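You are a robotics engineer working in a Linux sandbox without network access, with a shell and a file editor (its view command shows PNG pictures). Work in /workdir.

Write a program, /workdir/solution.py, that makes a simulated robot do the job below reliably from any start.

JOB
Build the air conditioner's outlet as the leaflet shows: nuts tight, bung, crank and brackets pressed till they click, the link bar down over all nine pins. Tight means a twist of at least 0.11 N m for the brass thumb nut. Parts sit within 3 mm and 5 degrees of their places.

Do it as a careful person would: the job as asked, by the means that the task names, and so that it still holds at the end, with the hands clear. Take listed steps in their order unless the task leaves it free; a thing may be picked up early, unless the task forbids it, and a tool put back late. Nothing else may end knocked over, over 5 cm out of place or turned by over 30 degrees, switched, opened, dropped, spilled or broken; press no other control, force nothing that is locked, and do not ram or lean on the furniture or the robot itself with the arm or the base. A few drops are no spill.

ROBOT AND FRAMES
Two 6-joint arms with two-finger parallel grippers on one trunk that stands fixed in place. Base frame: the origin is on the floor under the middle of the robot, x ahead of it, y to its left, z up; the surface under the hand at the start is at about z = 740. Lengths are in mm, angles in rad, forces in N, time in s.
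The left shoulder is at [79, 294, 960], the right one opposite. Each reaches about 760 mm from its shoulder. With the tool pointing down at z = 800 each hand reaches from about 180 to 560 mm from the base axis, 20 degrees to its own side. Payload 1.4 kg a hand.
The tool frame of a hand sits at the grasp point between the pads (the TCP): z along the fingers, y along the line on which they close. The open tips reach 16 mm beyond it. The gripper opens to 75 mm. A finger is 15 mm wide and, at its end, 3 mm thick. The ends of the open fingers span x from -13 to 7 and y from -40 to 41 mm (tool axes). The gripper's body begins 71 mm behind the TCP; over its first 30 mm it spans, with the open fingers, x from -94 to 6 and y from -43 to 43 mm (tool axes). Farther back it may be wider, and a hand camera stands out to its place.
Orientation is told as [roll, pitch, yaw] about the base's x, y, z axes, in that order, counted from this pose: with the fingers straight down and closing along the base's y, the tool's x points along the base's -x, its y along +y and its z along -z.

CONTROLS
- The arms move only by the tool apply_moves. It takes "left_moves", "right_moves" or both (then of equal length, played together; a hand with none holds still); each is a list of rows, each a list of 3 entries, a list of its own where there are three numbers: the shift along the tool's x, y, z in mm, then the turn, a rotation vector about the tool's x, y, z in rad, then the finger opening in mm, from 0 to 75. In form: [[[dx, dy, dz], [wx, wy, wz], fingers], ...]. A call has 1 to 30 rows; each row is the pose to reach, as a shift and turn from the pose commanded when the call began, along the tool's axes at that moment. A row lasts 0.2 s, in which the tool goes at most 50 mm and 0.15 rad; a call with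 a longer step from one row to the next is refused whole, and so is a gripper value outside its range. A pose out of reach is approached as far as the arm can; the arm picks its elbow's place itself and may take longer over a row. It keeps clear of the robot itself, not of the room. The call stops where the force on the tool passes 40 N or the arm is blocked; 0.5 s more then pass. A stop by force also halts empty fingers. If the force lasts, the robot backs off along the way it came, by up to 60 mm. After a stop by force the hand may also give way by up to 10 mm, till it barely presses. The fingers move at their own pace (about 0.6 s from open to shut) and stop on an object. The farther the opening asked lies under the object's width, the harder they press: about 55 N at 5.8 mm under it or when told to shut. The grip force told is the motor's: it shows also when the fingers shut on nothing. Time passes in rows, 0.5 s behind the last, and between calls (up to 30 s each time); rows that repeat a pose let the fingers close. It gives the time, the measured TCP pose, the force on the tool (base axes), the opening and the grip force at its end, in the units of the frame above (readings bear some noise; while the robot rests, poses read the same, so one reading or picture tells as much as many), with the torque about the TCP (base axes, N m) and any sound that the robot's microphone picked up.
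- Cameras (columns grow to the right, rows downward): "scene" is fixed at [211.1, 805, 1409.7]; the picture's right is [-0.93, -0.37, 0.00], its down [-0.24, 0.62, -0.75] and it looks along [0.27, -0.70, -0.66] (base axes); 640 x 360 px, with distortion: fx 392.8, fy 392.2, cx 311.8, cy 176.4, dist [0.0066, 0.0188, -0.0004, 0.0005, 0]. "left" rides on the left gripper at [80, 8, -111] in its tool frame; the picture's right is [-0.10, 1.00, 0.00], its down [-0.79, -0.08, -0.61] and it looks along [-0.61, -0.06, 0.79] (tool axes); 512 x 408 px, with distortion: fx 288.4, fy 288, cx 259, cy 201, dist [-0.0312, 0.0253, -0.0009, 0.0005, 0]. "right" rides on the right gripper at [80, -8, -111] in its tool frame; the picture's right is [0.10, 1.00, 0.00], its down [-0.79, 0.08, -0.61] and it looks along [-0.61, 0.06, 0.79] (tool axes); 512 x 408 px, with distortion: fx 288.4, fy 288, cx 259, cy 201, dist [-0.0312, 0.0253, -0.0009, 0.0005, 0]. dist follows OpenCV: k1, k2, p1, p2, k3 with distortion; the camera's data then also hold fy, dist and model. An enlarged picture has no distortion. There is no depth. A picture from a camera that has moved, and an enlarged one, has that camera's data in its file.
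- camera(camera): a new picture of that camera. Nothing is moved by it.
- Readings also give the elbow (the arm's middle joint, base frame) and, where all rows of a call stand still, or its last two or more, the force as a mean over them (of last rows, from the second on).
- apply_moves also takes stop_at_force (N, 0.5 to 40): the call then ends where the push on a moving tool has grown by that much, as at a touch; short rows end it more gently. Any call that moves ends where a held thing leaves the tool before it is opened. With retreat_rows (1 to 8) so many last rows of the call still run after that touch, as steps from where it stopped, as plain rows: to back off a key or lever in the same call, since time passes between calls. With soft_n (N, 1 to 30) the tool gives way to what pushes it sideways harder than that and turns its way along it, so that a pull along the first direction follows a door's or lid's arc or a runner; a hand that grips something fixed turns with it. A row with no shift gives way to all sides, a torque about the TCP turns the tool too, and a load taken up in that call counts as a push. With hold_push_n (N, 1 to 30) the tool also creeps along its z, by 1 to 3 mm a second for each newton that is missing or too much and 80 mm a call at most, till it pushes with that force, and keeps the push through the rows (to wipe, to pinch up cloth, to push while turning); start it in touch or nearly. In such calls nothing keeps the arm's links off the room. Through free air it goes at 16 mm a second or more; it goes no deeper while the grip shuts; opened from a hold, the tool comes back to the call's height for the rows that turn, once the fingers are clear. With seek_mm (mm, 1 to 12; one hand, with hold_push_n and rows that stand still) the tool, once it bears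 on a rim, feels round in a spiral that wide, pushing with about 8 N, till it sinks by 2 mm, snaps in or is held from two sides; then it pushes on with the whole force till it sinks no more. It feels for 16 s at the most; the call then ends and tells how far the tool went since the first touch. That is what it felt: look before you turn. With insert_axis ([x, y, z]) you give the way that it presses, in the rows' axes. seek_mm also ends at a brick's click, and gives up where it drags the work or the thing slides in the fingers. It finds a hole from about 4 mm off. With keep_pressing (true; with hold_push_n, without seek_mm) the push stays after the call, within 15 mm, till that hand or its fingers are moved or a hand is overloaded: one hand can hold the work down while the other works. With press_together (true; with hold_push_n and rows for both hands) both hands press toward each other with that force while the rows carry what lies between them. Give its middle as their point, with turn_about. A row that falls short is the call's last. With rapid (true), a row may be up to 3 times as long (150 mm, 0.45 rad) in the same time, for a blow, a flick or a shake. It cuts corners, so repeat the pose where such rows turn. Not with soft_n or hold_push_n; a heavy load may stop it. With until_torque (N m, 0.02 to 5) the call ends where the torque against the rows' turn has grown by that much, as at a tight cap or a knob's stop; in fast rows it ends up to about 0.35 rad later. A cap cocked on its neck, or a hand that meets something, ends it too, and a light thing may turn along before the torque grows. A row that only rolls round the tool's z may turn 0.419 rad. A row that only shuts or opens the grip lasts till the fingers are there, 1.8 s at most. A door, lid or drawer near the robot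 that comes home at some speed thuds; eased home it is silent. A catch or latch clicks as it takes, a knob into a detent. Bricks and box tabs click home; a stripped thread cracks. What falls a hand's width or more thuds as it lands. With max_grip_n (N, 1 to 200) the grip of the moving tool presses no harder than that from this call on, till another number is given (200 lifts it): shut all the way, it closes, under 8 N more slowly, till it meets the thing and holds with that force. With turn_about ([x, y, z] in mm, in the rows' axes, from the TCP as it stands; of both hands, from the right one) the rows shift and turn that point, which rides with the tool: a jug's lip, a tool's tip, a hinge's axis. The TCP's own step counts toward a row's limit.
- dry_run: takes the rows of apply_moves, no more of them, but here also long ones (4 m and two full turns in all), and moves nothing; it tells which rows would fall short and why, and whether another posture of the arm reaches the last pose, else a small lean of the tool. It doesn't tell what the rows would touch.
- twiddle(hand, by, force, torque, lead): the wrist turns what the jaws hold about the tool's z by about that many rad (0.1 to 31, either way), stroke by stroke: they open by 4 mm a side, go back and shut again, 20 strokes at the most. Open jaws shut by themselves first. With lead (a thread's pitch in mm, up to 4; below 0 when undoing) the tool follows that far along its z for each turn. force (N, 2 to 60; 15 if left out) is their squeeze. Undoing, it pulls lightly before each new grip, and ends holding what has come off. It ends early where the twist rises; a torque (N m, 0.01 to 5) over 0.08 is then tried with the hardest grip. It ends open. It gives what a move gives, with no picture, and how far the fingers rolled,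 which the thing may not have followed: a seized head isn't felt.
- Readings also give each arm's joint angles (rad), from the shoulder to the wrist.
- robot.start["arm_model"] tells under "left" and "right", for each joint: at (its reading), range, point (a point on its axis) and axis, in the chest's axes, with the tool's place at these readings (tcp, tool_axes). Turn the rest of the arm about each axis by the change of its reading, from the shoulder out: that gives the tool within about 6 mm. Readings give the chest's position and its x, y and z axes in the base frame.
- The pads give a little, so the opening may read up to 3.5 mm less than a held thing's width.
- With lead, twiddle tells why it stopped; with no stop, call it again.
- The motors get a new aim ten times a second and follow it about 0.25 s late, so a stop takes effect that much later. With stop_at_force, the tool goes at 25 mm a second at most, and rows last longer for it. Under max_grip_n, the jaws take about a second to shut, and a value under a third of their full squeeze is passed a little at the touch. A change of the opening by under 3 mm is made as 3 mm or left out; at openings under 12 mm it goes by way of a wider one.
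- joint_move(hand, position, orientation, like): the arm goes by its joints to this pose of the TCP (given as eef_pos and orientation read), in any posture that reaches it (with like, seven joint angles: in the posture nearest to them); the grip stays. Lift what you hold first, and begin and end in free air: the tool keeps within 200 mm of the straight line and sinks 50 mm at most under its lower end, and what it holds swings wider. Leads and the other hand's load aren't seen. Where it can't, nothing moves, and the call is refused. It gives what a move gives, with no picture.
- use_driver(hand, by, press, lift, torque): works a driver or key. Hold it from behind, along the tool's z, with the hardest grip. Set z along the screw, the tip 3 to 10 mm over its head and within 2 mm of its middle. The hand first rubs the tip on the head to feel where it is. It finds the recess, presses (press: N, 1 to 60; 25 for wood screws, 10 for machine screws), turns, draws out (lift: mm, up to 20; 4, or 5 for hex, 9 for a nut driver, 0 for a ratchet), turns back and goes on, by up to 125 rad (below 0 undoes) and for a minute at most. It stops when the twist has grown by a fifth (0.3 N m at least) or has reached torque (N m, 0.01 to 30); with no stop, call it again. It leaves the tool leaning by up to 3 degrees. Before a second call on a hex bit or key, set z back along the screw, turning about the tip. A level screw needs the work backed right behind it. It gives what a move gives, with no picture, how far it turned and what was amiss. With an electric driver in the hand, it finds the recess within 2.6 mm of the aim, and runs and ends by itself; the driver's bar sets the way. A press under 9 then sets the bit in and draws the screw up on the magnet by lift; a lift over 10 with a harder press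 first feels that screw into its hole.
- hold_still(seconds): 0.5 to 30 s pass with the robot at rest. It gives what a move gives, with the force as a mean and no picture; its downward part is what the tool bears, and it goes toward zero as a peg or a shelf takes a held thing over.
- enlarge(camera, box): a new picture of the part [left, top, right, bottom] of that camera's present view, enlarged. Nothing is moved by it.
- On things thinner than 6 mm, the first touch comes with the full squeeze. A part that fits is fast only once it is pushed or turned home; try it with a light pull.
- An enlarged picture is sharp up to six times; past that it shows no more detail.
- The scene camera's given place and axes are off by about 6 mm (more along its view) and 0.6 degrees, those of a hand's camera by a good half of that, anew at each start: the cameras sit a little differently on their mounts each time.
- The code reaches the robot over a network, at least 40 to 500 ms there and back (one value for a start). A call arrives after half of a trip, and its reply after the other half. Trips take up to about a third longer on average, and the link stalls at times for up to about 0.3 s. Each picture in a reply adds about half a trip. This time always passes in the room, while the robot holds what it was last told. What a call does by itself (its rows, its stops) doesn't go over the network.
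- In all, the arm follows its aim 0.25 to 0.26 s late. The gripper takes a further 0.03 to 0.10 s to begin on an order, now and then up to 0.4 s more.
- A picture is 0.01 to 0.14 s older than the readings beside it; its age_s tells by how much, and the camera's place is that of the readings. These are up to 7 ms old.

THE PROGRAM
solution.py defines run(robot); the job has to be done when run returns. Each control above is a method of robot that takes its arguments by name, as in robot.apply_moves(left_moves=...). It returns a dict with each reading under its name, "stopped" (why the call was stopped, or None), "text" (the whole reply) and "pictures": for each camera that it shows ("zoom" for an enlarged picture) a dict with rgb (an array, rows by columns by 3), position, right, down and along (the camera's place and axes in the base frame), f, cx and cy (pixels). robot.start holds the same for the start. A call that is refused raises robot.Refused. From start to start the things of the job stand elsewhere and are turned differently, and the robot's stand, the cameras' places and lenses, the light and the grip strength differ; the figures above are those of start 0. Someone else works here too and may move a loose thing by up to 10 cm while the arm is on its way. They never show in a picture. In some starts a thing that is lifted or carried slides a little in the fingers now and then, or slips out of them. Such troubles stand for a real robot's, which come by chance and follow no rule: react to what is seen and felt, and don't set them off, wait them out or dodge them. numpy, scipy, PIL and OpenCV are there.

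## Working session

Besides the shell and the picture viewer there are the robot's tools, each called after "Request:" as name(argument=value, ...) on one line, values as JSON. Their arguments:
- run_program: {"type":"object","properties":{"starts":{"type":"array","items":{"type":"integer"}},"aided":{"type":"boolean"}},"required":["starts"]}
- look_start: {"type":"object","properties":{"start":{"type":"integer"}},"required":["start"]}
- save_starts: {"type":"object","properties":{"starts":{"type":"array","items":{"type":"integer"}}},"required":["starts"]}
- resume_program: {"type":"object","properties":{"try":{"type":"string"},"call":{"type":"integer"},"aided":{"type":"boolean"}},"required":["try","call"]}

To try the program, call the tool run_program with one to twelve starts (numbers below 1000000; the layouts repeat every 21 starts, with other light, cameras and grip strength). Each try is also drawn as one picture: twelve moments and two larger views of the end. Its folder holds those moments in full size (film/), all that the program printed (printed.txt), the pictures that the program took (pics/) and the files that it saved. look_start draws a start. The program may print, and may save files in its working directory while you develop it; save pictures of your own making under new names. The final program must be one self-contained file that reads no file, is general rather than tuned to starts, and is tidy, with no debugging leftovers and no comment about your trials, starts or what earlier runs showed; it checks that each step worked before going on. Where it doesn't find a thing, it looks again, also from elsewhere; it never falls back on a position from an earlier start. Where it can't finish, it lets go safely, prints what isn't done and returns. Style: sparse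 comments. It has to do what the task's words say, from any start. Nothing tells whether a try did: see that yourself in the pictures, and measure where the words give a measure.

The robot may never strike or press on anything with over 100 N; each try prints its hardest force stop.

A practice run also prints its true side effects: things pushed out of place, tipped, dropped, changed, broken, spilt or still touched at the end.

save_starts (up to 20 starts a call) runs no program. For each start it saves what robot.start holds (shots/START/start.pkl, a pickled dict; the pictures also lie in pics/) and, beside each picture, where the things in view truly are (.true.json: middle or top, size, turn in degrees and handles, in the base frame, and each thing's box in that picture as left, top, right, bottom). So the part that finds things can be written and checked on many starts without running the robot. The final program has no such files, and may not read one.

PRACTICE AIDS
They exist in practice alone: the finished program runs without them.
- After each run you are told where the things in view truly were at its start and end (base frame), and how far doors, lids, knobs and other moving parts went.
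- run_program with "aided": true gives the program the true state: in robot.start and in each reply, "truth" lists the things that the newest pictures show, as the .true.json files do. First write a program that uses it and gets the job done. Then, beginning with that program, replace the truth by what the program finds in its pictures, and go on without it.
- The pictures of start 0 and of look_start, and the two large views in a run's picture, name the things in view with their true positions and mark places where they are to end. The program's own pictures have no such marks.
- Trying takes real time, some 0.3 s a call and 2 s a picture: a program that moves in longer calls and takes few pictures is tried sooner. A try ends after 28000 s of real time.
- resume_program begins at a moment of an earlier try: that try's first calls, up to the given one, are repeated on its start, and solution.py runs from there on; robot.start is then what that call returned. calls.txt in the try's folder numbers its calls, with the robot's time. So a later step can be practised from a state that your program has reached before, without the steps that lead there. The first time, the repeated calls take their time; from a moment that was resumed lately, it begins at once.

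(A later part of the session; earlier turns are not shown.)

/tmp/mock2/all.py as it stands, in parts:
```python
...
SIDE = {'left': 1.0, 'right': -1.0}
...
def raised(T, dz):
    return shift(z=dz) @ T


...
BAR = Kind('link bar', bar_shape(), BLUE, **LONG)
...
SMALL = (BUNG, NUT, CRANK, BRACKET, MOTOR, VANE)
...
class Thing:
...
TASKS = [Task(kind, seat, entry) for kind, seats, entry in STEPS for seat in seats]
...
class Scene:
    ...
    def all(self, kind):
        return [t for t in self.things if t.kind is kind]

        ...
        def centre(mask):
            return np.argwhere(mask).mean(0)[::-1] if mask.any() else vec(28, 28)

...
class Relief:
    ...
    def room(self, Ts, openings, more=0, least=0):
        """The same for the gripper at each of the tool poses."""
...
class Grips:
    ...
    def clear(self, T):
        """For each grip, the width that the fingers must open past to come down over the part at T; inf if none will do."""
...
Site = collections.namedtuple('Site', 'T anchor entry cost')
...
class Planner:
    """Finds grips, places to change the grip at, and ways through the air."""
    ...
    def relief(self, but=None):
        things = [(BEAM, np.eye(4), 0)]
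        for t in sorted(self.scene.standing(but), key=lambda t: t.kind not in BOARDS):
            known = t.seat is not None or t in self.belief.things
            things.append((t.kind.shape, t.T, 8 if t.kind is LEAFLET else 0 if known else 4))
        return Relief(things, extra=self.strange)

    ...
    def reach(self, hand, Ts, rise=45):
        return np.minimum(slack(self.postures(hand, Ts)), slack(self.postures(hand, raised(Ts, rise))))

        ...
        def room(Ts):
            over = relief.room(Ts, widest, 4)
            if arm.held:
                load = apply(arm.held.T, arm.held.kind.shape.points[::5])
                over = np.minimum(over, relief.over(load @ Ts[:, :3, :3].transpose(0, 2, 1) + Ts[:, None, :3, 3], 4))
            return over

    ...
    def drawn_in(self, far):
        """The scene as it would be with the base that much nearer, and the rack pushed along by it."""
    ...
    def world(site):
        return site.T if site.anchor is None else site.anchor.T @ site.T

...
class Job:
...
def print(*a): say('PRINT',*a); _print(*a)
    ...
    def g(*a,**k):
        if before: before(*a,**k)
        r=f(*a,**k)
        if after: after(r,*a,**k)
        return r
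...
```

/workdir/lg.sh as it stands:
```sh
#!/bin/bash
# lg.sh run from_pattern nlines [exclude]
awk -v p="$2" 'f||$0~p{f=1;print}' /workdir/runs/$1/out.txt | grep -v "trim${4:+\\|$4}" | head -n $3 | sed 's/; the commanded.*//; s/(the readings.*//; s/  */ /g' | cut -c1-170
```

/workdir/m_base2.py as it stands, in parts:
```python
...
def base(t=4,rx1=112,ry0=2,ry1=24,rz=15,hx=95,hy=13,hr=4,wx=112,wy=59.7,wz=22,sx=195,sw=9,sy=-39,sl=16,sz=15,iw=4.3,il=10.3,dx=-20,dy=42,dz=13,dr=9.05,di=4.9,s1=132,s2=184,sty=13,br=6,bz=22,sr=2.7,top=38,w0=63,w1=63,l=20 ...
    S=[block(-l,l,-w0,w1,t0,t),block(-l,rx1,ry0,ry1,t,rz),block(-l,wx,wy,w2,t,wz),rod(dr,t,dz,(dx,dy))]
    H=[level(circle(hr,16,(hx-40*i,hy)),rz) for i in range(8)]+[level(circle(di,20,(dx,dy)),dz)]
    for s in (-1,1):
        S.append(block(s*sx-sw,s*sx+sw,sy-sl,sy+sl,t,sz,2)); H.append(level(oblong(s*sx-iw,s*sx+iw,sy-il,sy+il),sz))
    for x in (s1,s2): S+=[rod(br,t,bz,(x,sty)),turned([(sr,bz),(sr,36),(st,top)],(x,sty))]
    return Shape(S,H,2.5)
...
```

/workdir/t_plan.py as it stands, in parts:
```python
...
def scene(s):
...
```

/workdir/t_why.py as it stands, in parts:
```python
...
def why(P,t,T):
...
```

```bash
cd /workdir && sed -n 50,66p mock.py | cut -c1-260; sed -n 640,667p /tmp/mock2/out.txt | grep -v trim | cut -c1-140
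```

```text
        for d,w,op in rows:
            T=A@exp(np.r_[d,w]); g=gap(prev,T); assert g[0]<=50 and g[1]<=.15 and 0<=op<=75,('refused',g); prev=T; s.t+=.2
            q=joints(h,T); s.cmd[h]=T; old=s.true(h); s.T[h]=forward(h,np.clip(q,Q_LOW,Q_HIGH)); s.F[h]=np.zeros(3); t=s.held[h]
            if gap(s.T[h],T)[0]>2: say('MOCK short',gap(s.T[h],T)); s.cmd[h]=s.T[h]
            if t:
                t.T=s.true(h)@t.G; pen=s.floor(t)
                if t.kind is NUT and s.seat(t) is not None and pen>-1 and until_torque:
                    t.up=getattr(t,'up',5.8)+wrap(heading(s.true(h))-heading(old))/2/math.pi
                    if t.up<0: t.up=0; return s.reply('torque','\nstopped: the torque grew')
                elif pen>0:
                    s.F[h]=vec(0,0,pen*5); t.T=raised(t.T,pen); s.T[h]=raised(s.T[h],pen*.5)
                    if pen>4 and t.kind in CLICKING and s.seat(t) is not None and not hasattr(t,'up'): t.up=0; extra='\nheard: snap'
                elif pen<-30 and s.rng.random()<TROUBLE/100:
                    if s.rng.random()<.5: say('MOCK slide'); t.G=exp(vec(1,0,1,0,.04,0)*s.rng.normal(size=6))@t.G
                    else:
                        say('MOCK drop'); t.T=shift(*t.T[:2,3],800)@rot_z(s.rng.random()*6)@t.kind.rests[min(1,len(t.kind.rests)-1)] if t.kind in SMALL else t.T; t.T=raised(t.T,s.floor(t)); s.held[h]=None; s.op[h]=0; return s.reply('left','\nstopped: the held 
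            if t and op>s.op[h]+1: t.T=raised(t.T,s.floor(t)); s.held[h]=t=None
 811 c519  measure bung None ray [-3.2 -7.8  5.4] base [578.1   8.3] -88.1
 814 c521     v190 see base 0.64/167 s0 [ 0.3 -0.2  0.2 -0.1  0.  -0. ] 
 814 c522     v191 see base 0.63/173 s0 [ 0.  -0.2 -0.1  0.  -0.   0. ] 
 814 c522     v191 see bung 0.46/52 s8 [-0.9  2.  -7.5 -0.7 -0.7  0. ] BAD
 814 c522  measure bung None ray [-7.4 -4.   5.4] base [578.4   8.3] -88.0
 820 c525     v192 see base 0.66/227 s1 [-0.2 -0.5  0.4  0.  -0.2 -0. ] 
 820 c526     v193 see base 0.66/112 s1 [ 0.1  0.  -0.1 -0.   0.1  0. ] 
 820 c526     v193 see bung 0.54/27 s13 [-2.  -1.3 -9.6 -1.1  0.6 -0. ] BAD
 820 c526  measure bung None ray [ 2.8 -8.8  3.9] base [578.   8.] -88.1
 820 c526 PRINT again: the bung does not sit in its place
 823 c528     v194 see base 0.64/250 s0 [ 0.4  0.   0.3 -0.1 -0.1  0. ] BAD
 823 c529     v195 see bung 0.62/39 s4 [-3.5  3.2  2.   0.2  0.4 -0.5] BAD
 823 c529     v195 see bung 0.87/9 s0 [-0.4  0.1 -0.  -0.  -0.   0.1] 
 823 c529   examine bung True [640.6  19.8 748.5] y157 t90 w1.36
 823 c529  shortfall 0
 823 c529  pull bung 7 None
 823 c529 PRINT again: no grip reaches the bung and its place
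 825 c532     v197 see bung 0.55/19 s1 [-2.5  0.1 -0.3  0.  -0.1  1.2] BAD
 825 c532     v197 see bung 0.83/16 s0 [ 0.1  0.3  0.1 -0.5 -0.6  0.9] 
 825 c532   examine bung True [661.3  11.6 748.5] y140 t89 w1.39
 825 c532  shortfall 0
 825 c532  pull bung 6 None
 825 c532 PRINT again: no grip reaches the bung and its place
 825 c532 PRINT stopped: the bung could not be fitted
```

```bash
cd /workdir && (timeout 570 python mock.py 2 "[6,8]" > /tmp/m2.log 2>&1 & timeout 570 python mock.py 11 "[4,5,6]" > /tmp/m11.log 2>&1; wait); for s in 2 11; do tail -n 3 /tmp/m$s.log; grep -n "PRINT\|Error\|sort\|carry link\|haul\|END\|shortfall" /tmp/mock$s/out.txt | grep -v "not done" | cut -c1-160 | head -24; done
```

```text
not done: bracket
not done: bracket
not done: louvre
50:  79 c51  shortfall 144
51:  79 c51  shortfall 0
52:  79 c51  shortfall 96
53:  79 c51  shortfall 108
54:  79 c51  haul 113.89808494234603 ('right', '[ 652.4 -187.9  764.1] y-178 t35', np.float64(18.0))
118: 174 c107  shortfall 12
119: 174 c107  shortfall 0
125: 183 c113  sort_out [447.6  30.1 758. ] y-99 t0
127: 183 c113  sorted [447.6  30.2 758. ] y-99 t0
128: 183 c113  carry link bar left w23.4 cost9.1 from [446.   62.3 780.7] y171 t40 to [599.3  54.2 823.4] y-178 t40 base
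253: 328 c204 PRINT again: the link bar does not sit in its place
261: 334 c208 PRINT again: the link bar is not where it seemed to be
269: 342 c215  sort_out [611.7  21.5 757.8] y-88 t0
271: 342 c215  sorted [611.7  21.7 757.9] y-88 t0
272: 342 c215  carry link bar left w23.4 cost9.1 from [604.   52.9 780.5] y-178 t40 to [599.8  53.9 823.5] y-178 t40 base
399: 499 c310 PRINT again: the link bar does not go in
404: 504 c315  sort_out [612.   21.8 757.7] y-88 t1
406: 504 c315  sorted [612.   21.9 757.8] y-88 t1
407: 504 c315  carry link bar right w23.4 cost9.5 from [607.2 -26.8 780.5] y-178 t39 to [602.6 -26.3 823.5] y-178 t40 base
452: 548 c348 PRINT again: the louvre is not where it seemed to be
511: 634 c401 PRINT again: the louvre is not where it seemed to be
573: 729 c458 PRINT again: the louvre does not lie as it did
577: 735 c461  shortfall 0
579: 735 c461 PRINT again: no grip reaches the louvre and its place
not done: bracket
not done: bracket
not done: louvre
50:  78 c51  shortfall 0
51:  78 c51  shortfall 0
52:  78 c51  shortfall 0
53:  78 c51  shortfall 0
409: 388 c303  sort_out [263.2  33.2 758.5] y-89 t0
411: 388 c303  sorted [263.3  33.  758.3] y-89 t0
412: 388 c303  carry link bar left w14.0 cost3.2 from [262.9  65.2 772.9] y91 t5 to [500.3  95.  815.2] y88 t5 base
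464: 422 c331 END cpu196
```

```bash
cd /workdir && cat t_plan.py | sed -n 5,14p; cat > t_bar.py <<'E'
from t_why import *
S=scene(2); S=S[0] if isinstance(S,tuple) else S; P=Planner(S); P.grips=GR.get
print([(t.kind.name,t.T[:3,3].round()) for t in S.things if t.kind not in SMALL])
i=[k for k,t in enumerate(TASKS) if t.kind is BAR][0]
fitted=[Thing(t.kind,seat=t.seat) for t in TASKS[:i]]
S.things=[t for t in S.things if all(t.kind is not f.kind for f in fitted)]+fitted
bar=S.all(BAR)[0]; g=P.grips(BAR)
for far in (90,100,110,120,130):
    with P.drawn_in(far):
        goal=Site(TASKS[i].seat,S.base,TASKS[i].entry,0); T=raised(P.world(goal),1); rel=P.relief(bar)
        leg=P.leg(bar,goal)
        print(far,S.base.T[:2,3].round(),leg and (round(leg.cost,1),leg.site is goal,leg.centre.round(),leg.width),why(P,bar,T))
        if far==110:
            for hand in SIDE:
                Ts=T@g.G; c=g.clear(T); k=np.flatnonzero(c<np.inf); e=P.reach(hand,Ts[k]); r=np.minimum(rel.room(Ts[k],c[k]+4.5),rel.room(Ts[k],g.width[k]))
                for j in np.argsort(-(np.minimum(e,.06)*100+np.minimum(r,0.1)))[:6]: print('   ',hand,g.centre[k[j]].round(),g.width[k[j]].round(),round(math.degrees(math.acos(-Ts[k[j]][2,2]))),'ease%.2f room%.1f'%(e[j],r[j]))
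E
python t_bar.py
```

```text
        if n in K: t=Thing(K[n],T); S.things.append(t); B.put(t,T,(1,)*6)
        else: setattr(S,n,T)
    FIX={3:(NUT,(507,-401,740),100),7:(NUT,(435,-279,740),200),19:(BUNG,(497,-248,744),0),10:(NUT,(242,-399,755),None),12:(NUT,(542,-150,755),None),6:(NUT,(391,-251,740),None)}
    if s in FIX:
        k,p,yaw=FIX[s]; t=min(S.all(k),key=lambda t:np.linalg.norm(t.T[:3,3]-p)); t.T=pose(p)@(k.rests[0] if yaw is None else rot_z(yaw*DEG)@k.rests[1])
    for t in S.things:
        if t.kind in SMALL and abs(t.T[2,2])>.98: t.T=shift(*t.T[:3,3])@rot_z(heading(t.T))@(np.eye(4) if t.T[2,2]>0 else rot_x(math.pi))
        if t.kind in SMALL:
            r=min(t.kind.rests,key=lambda r:np.linalg.norm(r[2,:3]-upright(t.kind,t.T)[2,:3])); t.T=upright(t.kind,t.T); d=t.T@inv(r); t.T=pose(d[:3,3])@rot_z(heading(d))@r
            low=apply(t.T,t.kind.shape.corners)[:,2].min(); fl=min((f for f,_ in S.floors(t.middle())),key=lambda f:abs(f-low)); t.T=raised(t.T,fl-low)
[('base', array([692.,   9., 740.])), ('louvre', array([519.,  20., 758.])), ('link bar', array([447.,  32., 758.])), ('vane block', array([549., 290., 740.])), ('parts block', array([ 550., -297.,  740.])), ('rack', array([492.,  24., 740.])), ('leaflet', array([783.,  49., 745.]))]
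90 [602.   9.] (np.float64(11.4), True, array([-31.,   0.,  10.]), np.float64(23.400000000000002)) l r635 n453 reach9 room359 both2 allowed2 bestroom1.1 bestease0.16 | r r657 n453 reach2 room359 both0 allowed0 bestroom-1.0 bestease0.00
100 [592.   9.] (np.float64(11.3), True, array([-31.,   0.,  10.]), np.float64(23.400000000000002)) l r626 n453 reach9 room359 both2 allowed2 bestroom1.1 bestease0.27 | r r648 n453 reach3 room359 both0 allowed0 bestroom-0.9 bestease0.00
110 [582.   9.] (np.float64(11.2), True, array([-31.,   0.,  10.]), np.float64(23.400000000000002)) l r617 n453 reach10 room359 both3 allowed3 bestroom1.1 bestease0.38 | r r639 n453 reach4 room359 both0 allowed0 bestroom-0.9 bestease0.00
    left [-112.    0.   10.] 23.0 30 ease0.30 room1.1
    left [-32.   0.  10.] 23.0 40 ease0.38 room1.0
    left [-32.   0.  10.] 23.0 35 ease0.11 room1.0
    left [-112.    0.   10.] 23.0 35 ease0.57 room-0.7
    left [-112.    0.   10.] 23.0 40 ease0.83 room-0.8
    left [-112.    0.   10.] 23.0 45 ease1.08 room-0.8
    right [48.  0. 10.] 23.0 40 ease0.23 room-0.9
    right [48.  0. 10.] 23.0 45 ease0.48 room-1.0
    right [48.  0. 10.] 23.0 50 ease0.72 room-1.0
    right [-32.   0.  10.] 23.0 50 ease0.13 room-1.0
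    right [-112.   -0.    6.] 14.0 15 ease0.00 room9.8
    right [-112.   -0.    6.] 14.0 10 ease0.00 room11.4
120 [572.   9.] (np.float64(10.7), True, array([-31.,   0.,  10.]), np.float64(23.400000000000002)) l r608 n453 reach12 room359 both4 allowed4 bestroom1.2 bestease0.49 | r r631 n453 reach5 room359 both0 allowed0 bestroom-0.8 bestease0.00
130 [562.   9.] (np.float64(10.7), True, array([-31.,   0.,  10.]), np.float64(23.400000000000002)) l r599 n453 reach19 room359 both11 allowed11 bestroom16.0 bestease0.59 | r r622 n453 reach6 room359 both0 allowed0 bestroom-0.8 bestease0.00
```

```bash
cd /workdir && grep "carry link bar" runs/02[5-8]_start*/out.txt | grep -v start74 | sed 's/runs.//; s/.out.txt:.*carry link bar//; s/from.* to / /; s/  */ /g' | awk '{print $1,$2,$3,$4,$(NF-1)}' | tr '\n' ';'
```

```text
025_start10 right w14.0 cost3.7 t10;025_start11 left w14.0 cost3.2 t5;025_start14 left w14.0 cost3.8 t15;025_start19 left w14.0 cost3.9 t20;025_start4 right w14.0 cost3.3 t5;026_start42 left w14.0 cost4.1 t15;026_start45 right w14.0 cost5.1 t15;026_start46 right w14.0 cost3.5 t10;026_start47 left w14.0 cost4.1 t20;026_start49 right w14.0 cost7.0 t25;026_start51 left w14.0 cost3.9 t20;026_start54 left w14.0 cost4.7 t20;026_start57 left w23.4 cost11.1 t20;026_start59 left w14.0 cost4.2 t15;028_start63 left w14.0 cost4.1 t15;028_start64 left w14.0 cost3.2 t0;028_start66 right w14.0 cost5.8 t35;028_start67 right w14.0 cost3.5 t10;028_start68 right w14.0 cost3.6 t5;028_start69 right w14.0 cost4.6 t25;028_start70 right w14.0 cost7.9 t45;028_start71 left w14.0 cost3.3 t5;028_start72 left w14.0 cost3.7 t15;
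```

```bash
cd /workdir && ./lg.sh 026_start57 'FIT link' 60 'see base' | cut -c1-140 | grep -v "thing\|shortfall" | head -40
```

```text
1934 c992 FIT link bar [-13.5 30. 60.8] cpu272
1941 c995 v348 see link bar 0.63/141 s5 [-4.5 0.5 -1.1 0.1 -0. -1.8] BAD
1944 c997 v349 see link bar 0.94/238 s3 [-4.2 -0.3 -1.3 0.1 -0.4 -1.8] 
1944 c997 haul 14 ('right', '[ 494.7 -104.4 764. ] y178 t25', np.float64(18.0))
1951 c998 ! l F [-0.2 -1.1 -1.3] M [0.07, 0.03, 0.02] z989.1 w 75.0
1953 c999 ! r F [-0.2 0. 0.3] M [-0.05, 0.02, -0.01] z989.3 w 32.3
1958 c1000 ! r F [-2.1 -1.6 -0.6] M [-0.01, 0.0, 0.06] z808.9 w 32.3
1961 c1002 ! r F [-0.6 -0.8 0. ] M [-0.03, -0.01, 0.02] z782.0 w 32.3
1964 c1004 ! r F [ 1.1 0.6 -0.6] M [0.04, 0.02, 0.0] z763.9 w 32.3
1966 c1005 ! r F [-2.7 -1.9 0.5] M [-0.08, -0.04, -0.06] z763.9 w 17.4
1968 c1006 ! r F [5.2 1.4 0.2] M [0.02, 0.08, -0.14] z764.1 w 17.4
1970 c1007 ! r F [ 4.3 1.1 -0.5] M [0.06, 0.1, -0.15] z764.1 w 17.4
1972 c1008 ! r F [2. 1.6 0.6] M [-0.14, 0.12, -0.05] z764.0 w 17.4
1973 c1009 ! r F [ 2.2 0.4 -1.2] M [-0.03, 0.0, -0.01] z763.2 w 32.5
1976 c1010 ! r F [-1.4 0.7 -1. ] M [0.04, -0.04, -0.04] z806.7 w 32.5
1976 c1011 forget rack [420.6 93.8 739.9] y91 t0
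1976 c1011 forget link bar [370. 93.6 758.7] y-91 t0
1976 c1011 forget louvre [447.3 96. 760.3] y91 t1
2065 c1054 v373 see link bar 0.64/145 s2 [ 0.8 1.8 -0.7 0.6 0.4 0. ] BAD
2068 c1056 v374 see link bar 0.96/232 s3 [ 0.5 0.8 -0.6 0.9 0.9 0.1] 
2068 c1056 carry link bar left w23.4 cost11.1 from [367.9 207.5 782.5] y177 t21 to [571.1 210.7 823.8] y177 t20 base
2072 c1058 v375 see link bar 0.94/184 s3 [ 0.2 -0.9 0.3 0. 0.1 -0.2] 
2075 c1060 v376 see link bar 0.96/189 s6 [ 1. 0.9 0. -0. 0. 0.2] 
2078 c1062 v377 see link bar 0.98/177 s0 [ 0.1 -0.1 -0.1 -0.1 0.1 0. ] 
2084 c1067 v378 held link bar 0.98/178 s0 [ 0.1 -0. 0.1 -0.1 0.7 -0. ] 
2084 c1067 picked inhand [-0.7 -0. 0.2 0.1 0.5 0.1]
2084 c1067 place w 22.7 54.9
2088 c1071 v380 held link bar 0.98/178 s0 [ 0. 0. -0. -0. -0.1 0. ] 
2088 c1071 at [ 1.1 2.6 36.8] [ 0.3 -0.2 0.3] F [-4.2 0.4 -0.3]
2092 c1073 v381 held link bar 0.98/178 s0 [ 0. -0. 0. -0. -0.1 0. ] 
2092 c1073 at [-1.8 -0.8 13.8] [ 0.1 0. -0.1] F [-2.9 0.8 0.3]
2092 c1073 misfit [ 2.2 14.3]
2095 c1075 v382 held link bar 0.97/178 s0 [-0. -0. 0. -0. -0.1 -0. ] 
2095 c1075 at [ 0.2 -0.1 13.5] [ 0.1 -0.1 -0.1] F [ 0.3 -0.1 0.6]
2095 c1075 misfit [ 0.6 13.8]
2098 c1077 v383 held link bar 0.98/178 s1 [-0.1 -0. -0.3 0.2 -0.1 -0.1] 
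2098 c1077 at [-0.6 -1.1 6. ] [-0.4 -0.1 -0.2] F [-1.3 0.7 1. ]
```

```bash
cd /workdir; ls; wc -l src/*.py; cat mk.sh; cat build.sh
```

```text
build.sh
cal.py
cal1.pkl
cal2.py
cal3.py
cal4.py
cover.py
dev.py
finger.pkl
lastpics.py
lg.sh
m_base.py
m_base2.py
m_finger.py
m_finger2.py
m_more.py
m_more2.py
m_more3.py
m_parts.py
mk.sh
mock.py
mont.py
obs.pkl
off.py
pics
refit.py
runs
shots
solution.py
src
src_021
src_022
src_023
src_024
src_024b
src_025
src_026
src_027
src_028
src_before_025
start0
t_a4.py
t_bar.py
t_belief.py
t_bench.py
t_col.py
t_col2.py
t_dark.py
t_e.py
t_env.py
t_far.py
t_fing.py
t_id.py
t_lie.py
t_margin.py
t_mine.py
t_plan.py
t_prior.py
t_prior2.py
t_prior3.py
t_rest.py
t_scene.py
t_show.py
t_st.py
t_st2.py
t_st3.py
t_st4.py
t_sv.py
t_v.py
t_w.py
t_why.py
truth.py
v
   168 src/arm.py
   227 src/belief.py
    94 src/dbg.py
    59 src/e1.py
    33 src/e2.py
   701 src/job.py
   177 src/kin.py
   192 src/parts.py
   595 src/plan.py
   473 src/scene.py
   340 src/see.py
    29 src/x0.py
    24 src/x1.py
    18 src/x10.py
    53 src/x11.py
    17 src/x2.py
    37 src/x3.py
    17 src/x4.py
    24 src/x5.py
    15 src/x6.py
    24 src/x7.py
    22 src/x8.py
    41 src/x9.py
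    46 src/xl.py
    73 src/xs.py
  3499 total
#!/bin/bash
# ./mk.sh "{start:[steps]}"  -> debug build
python - "$1" <<'P'
import pickle,sys
only=eval(sys.argv[1] or '{}')
tab=[(pickle.load(open(f'/workdir/shots/{s%21}/start.pkl','rb')),v) for s,v in only.items()]
tab=[(st['left_eef_pos']+st['right_eef_pos'],v) for st,v in tab]
src=''.join(open(f'/workdir/src/{f}.py').read() for f in ('kin see parts belief arm scene plan job dbg '+__import__('os').environ.get('X','')).split())
if tab: src+=f"\ndef ONLY(st):\n    d,v=min(((np.abs(np.array(p)-(list(st['left_eef_pos'])+list(st['right_eef_pos']))).max(),v) for p,v in {tab}),key=lambda x:x[0])\n    return v if d<12 else None\n"
open('/workdir/solution.py','w').write(src)
P
python -m pyflakes solution.py 2>/dev/null; python -c "import ast;ast.parse(open('/workdir/solution.py').read())"
#!/bin/bash
cd /workdir/src; cat $(for f in "$@"; do echo $f.py; done) > ../solution.py
```

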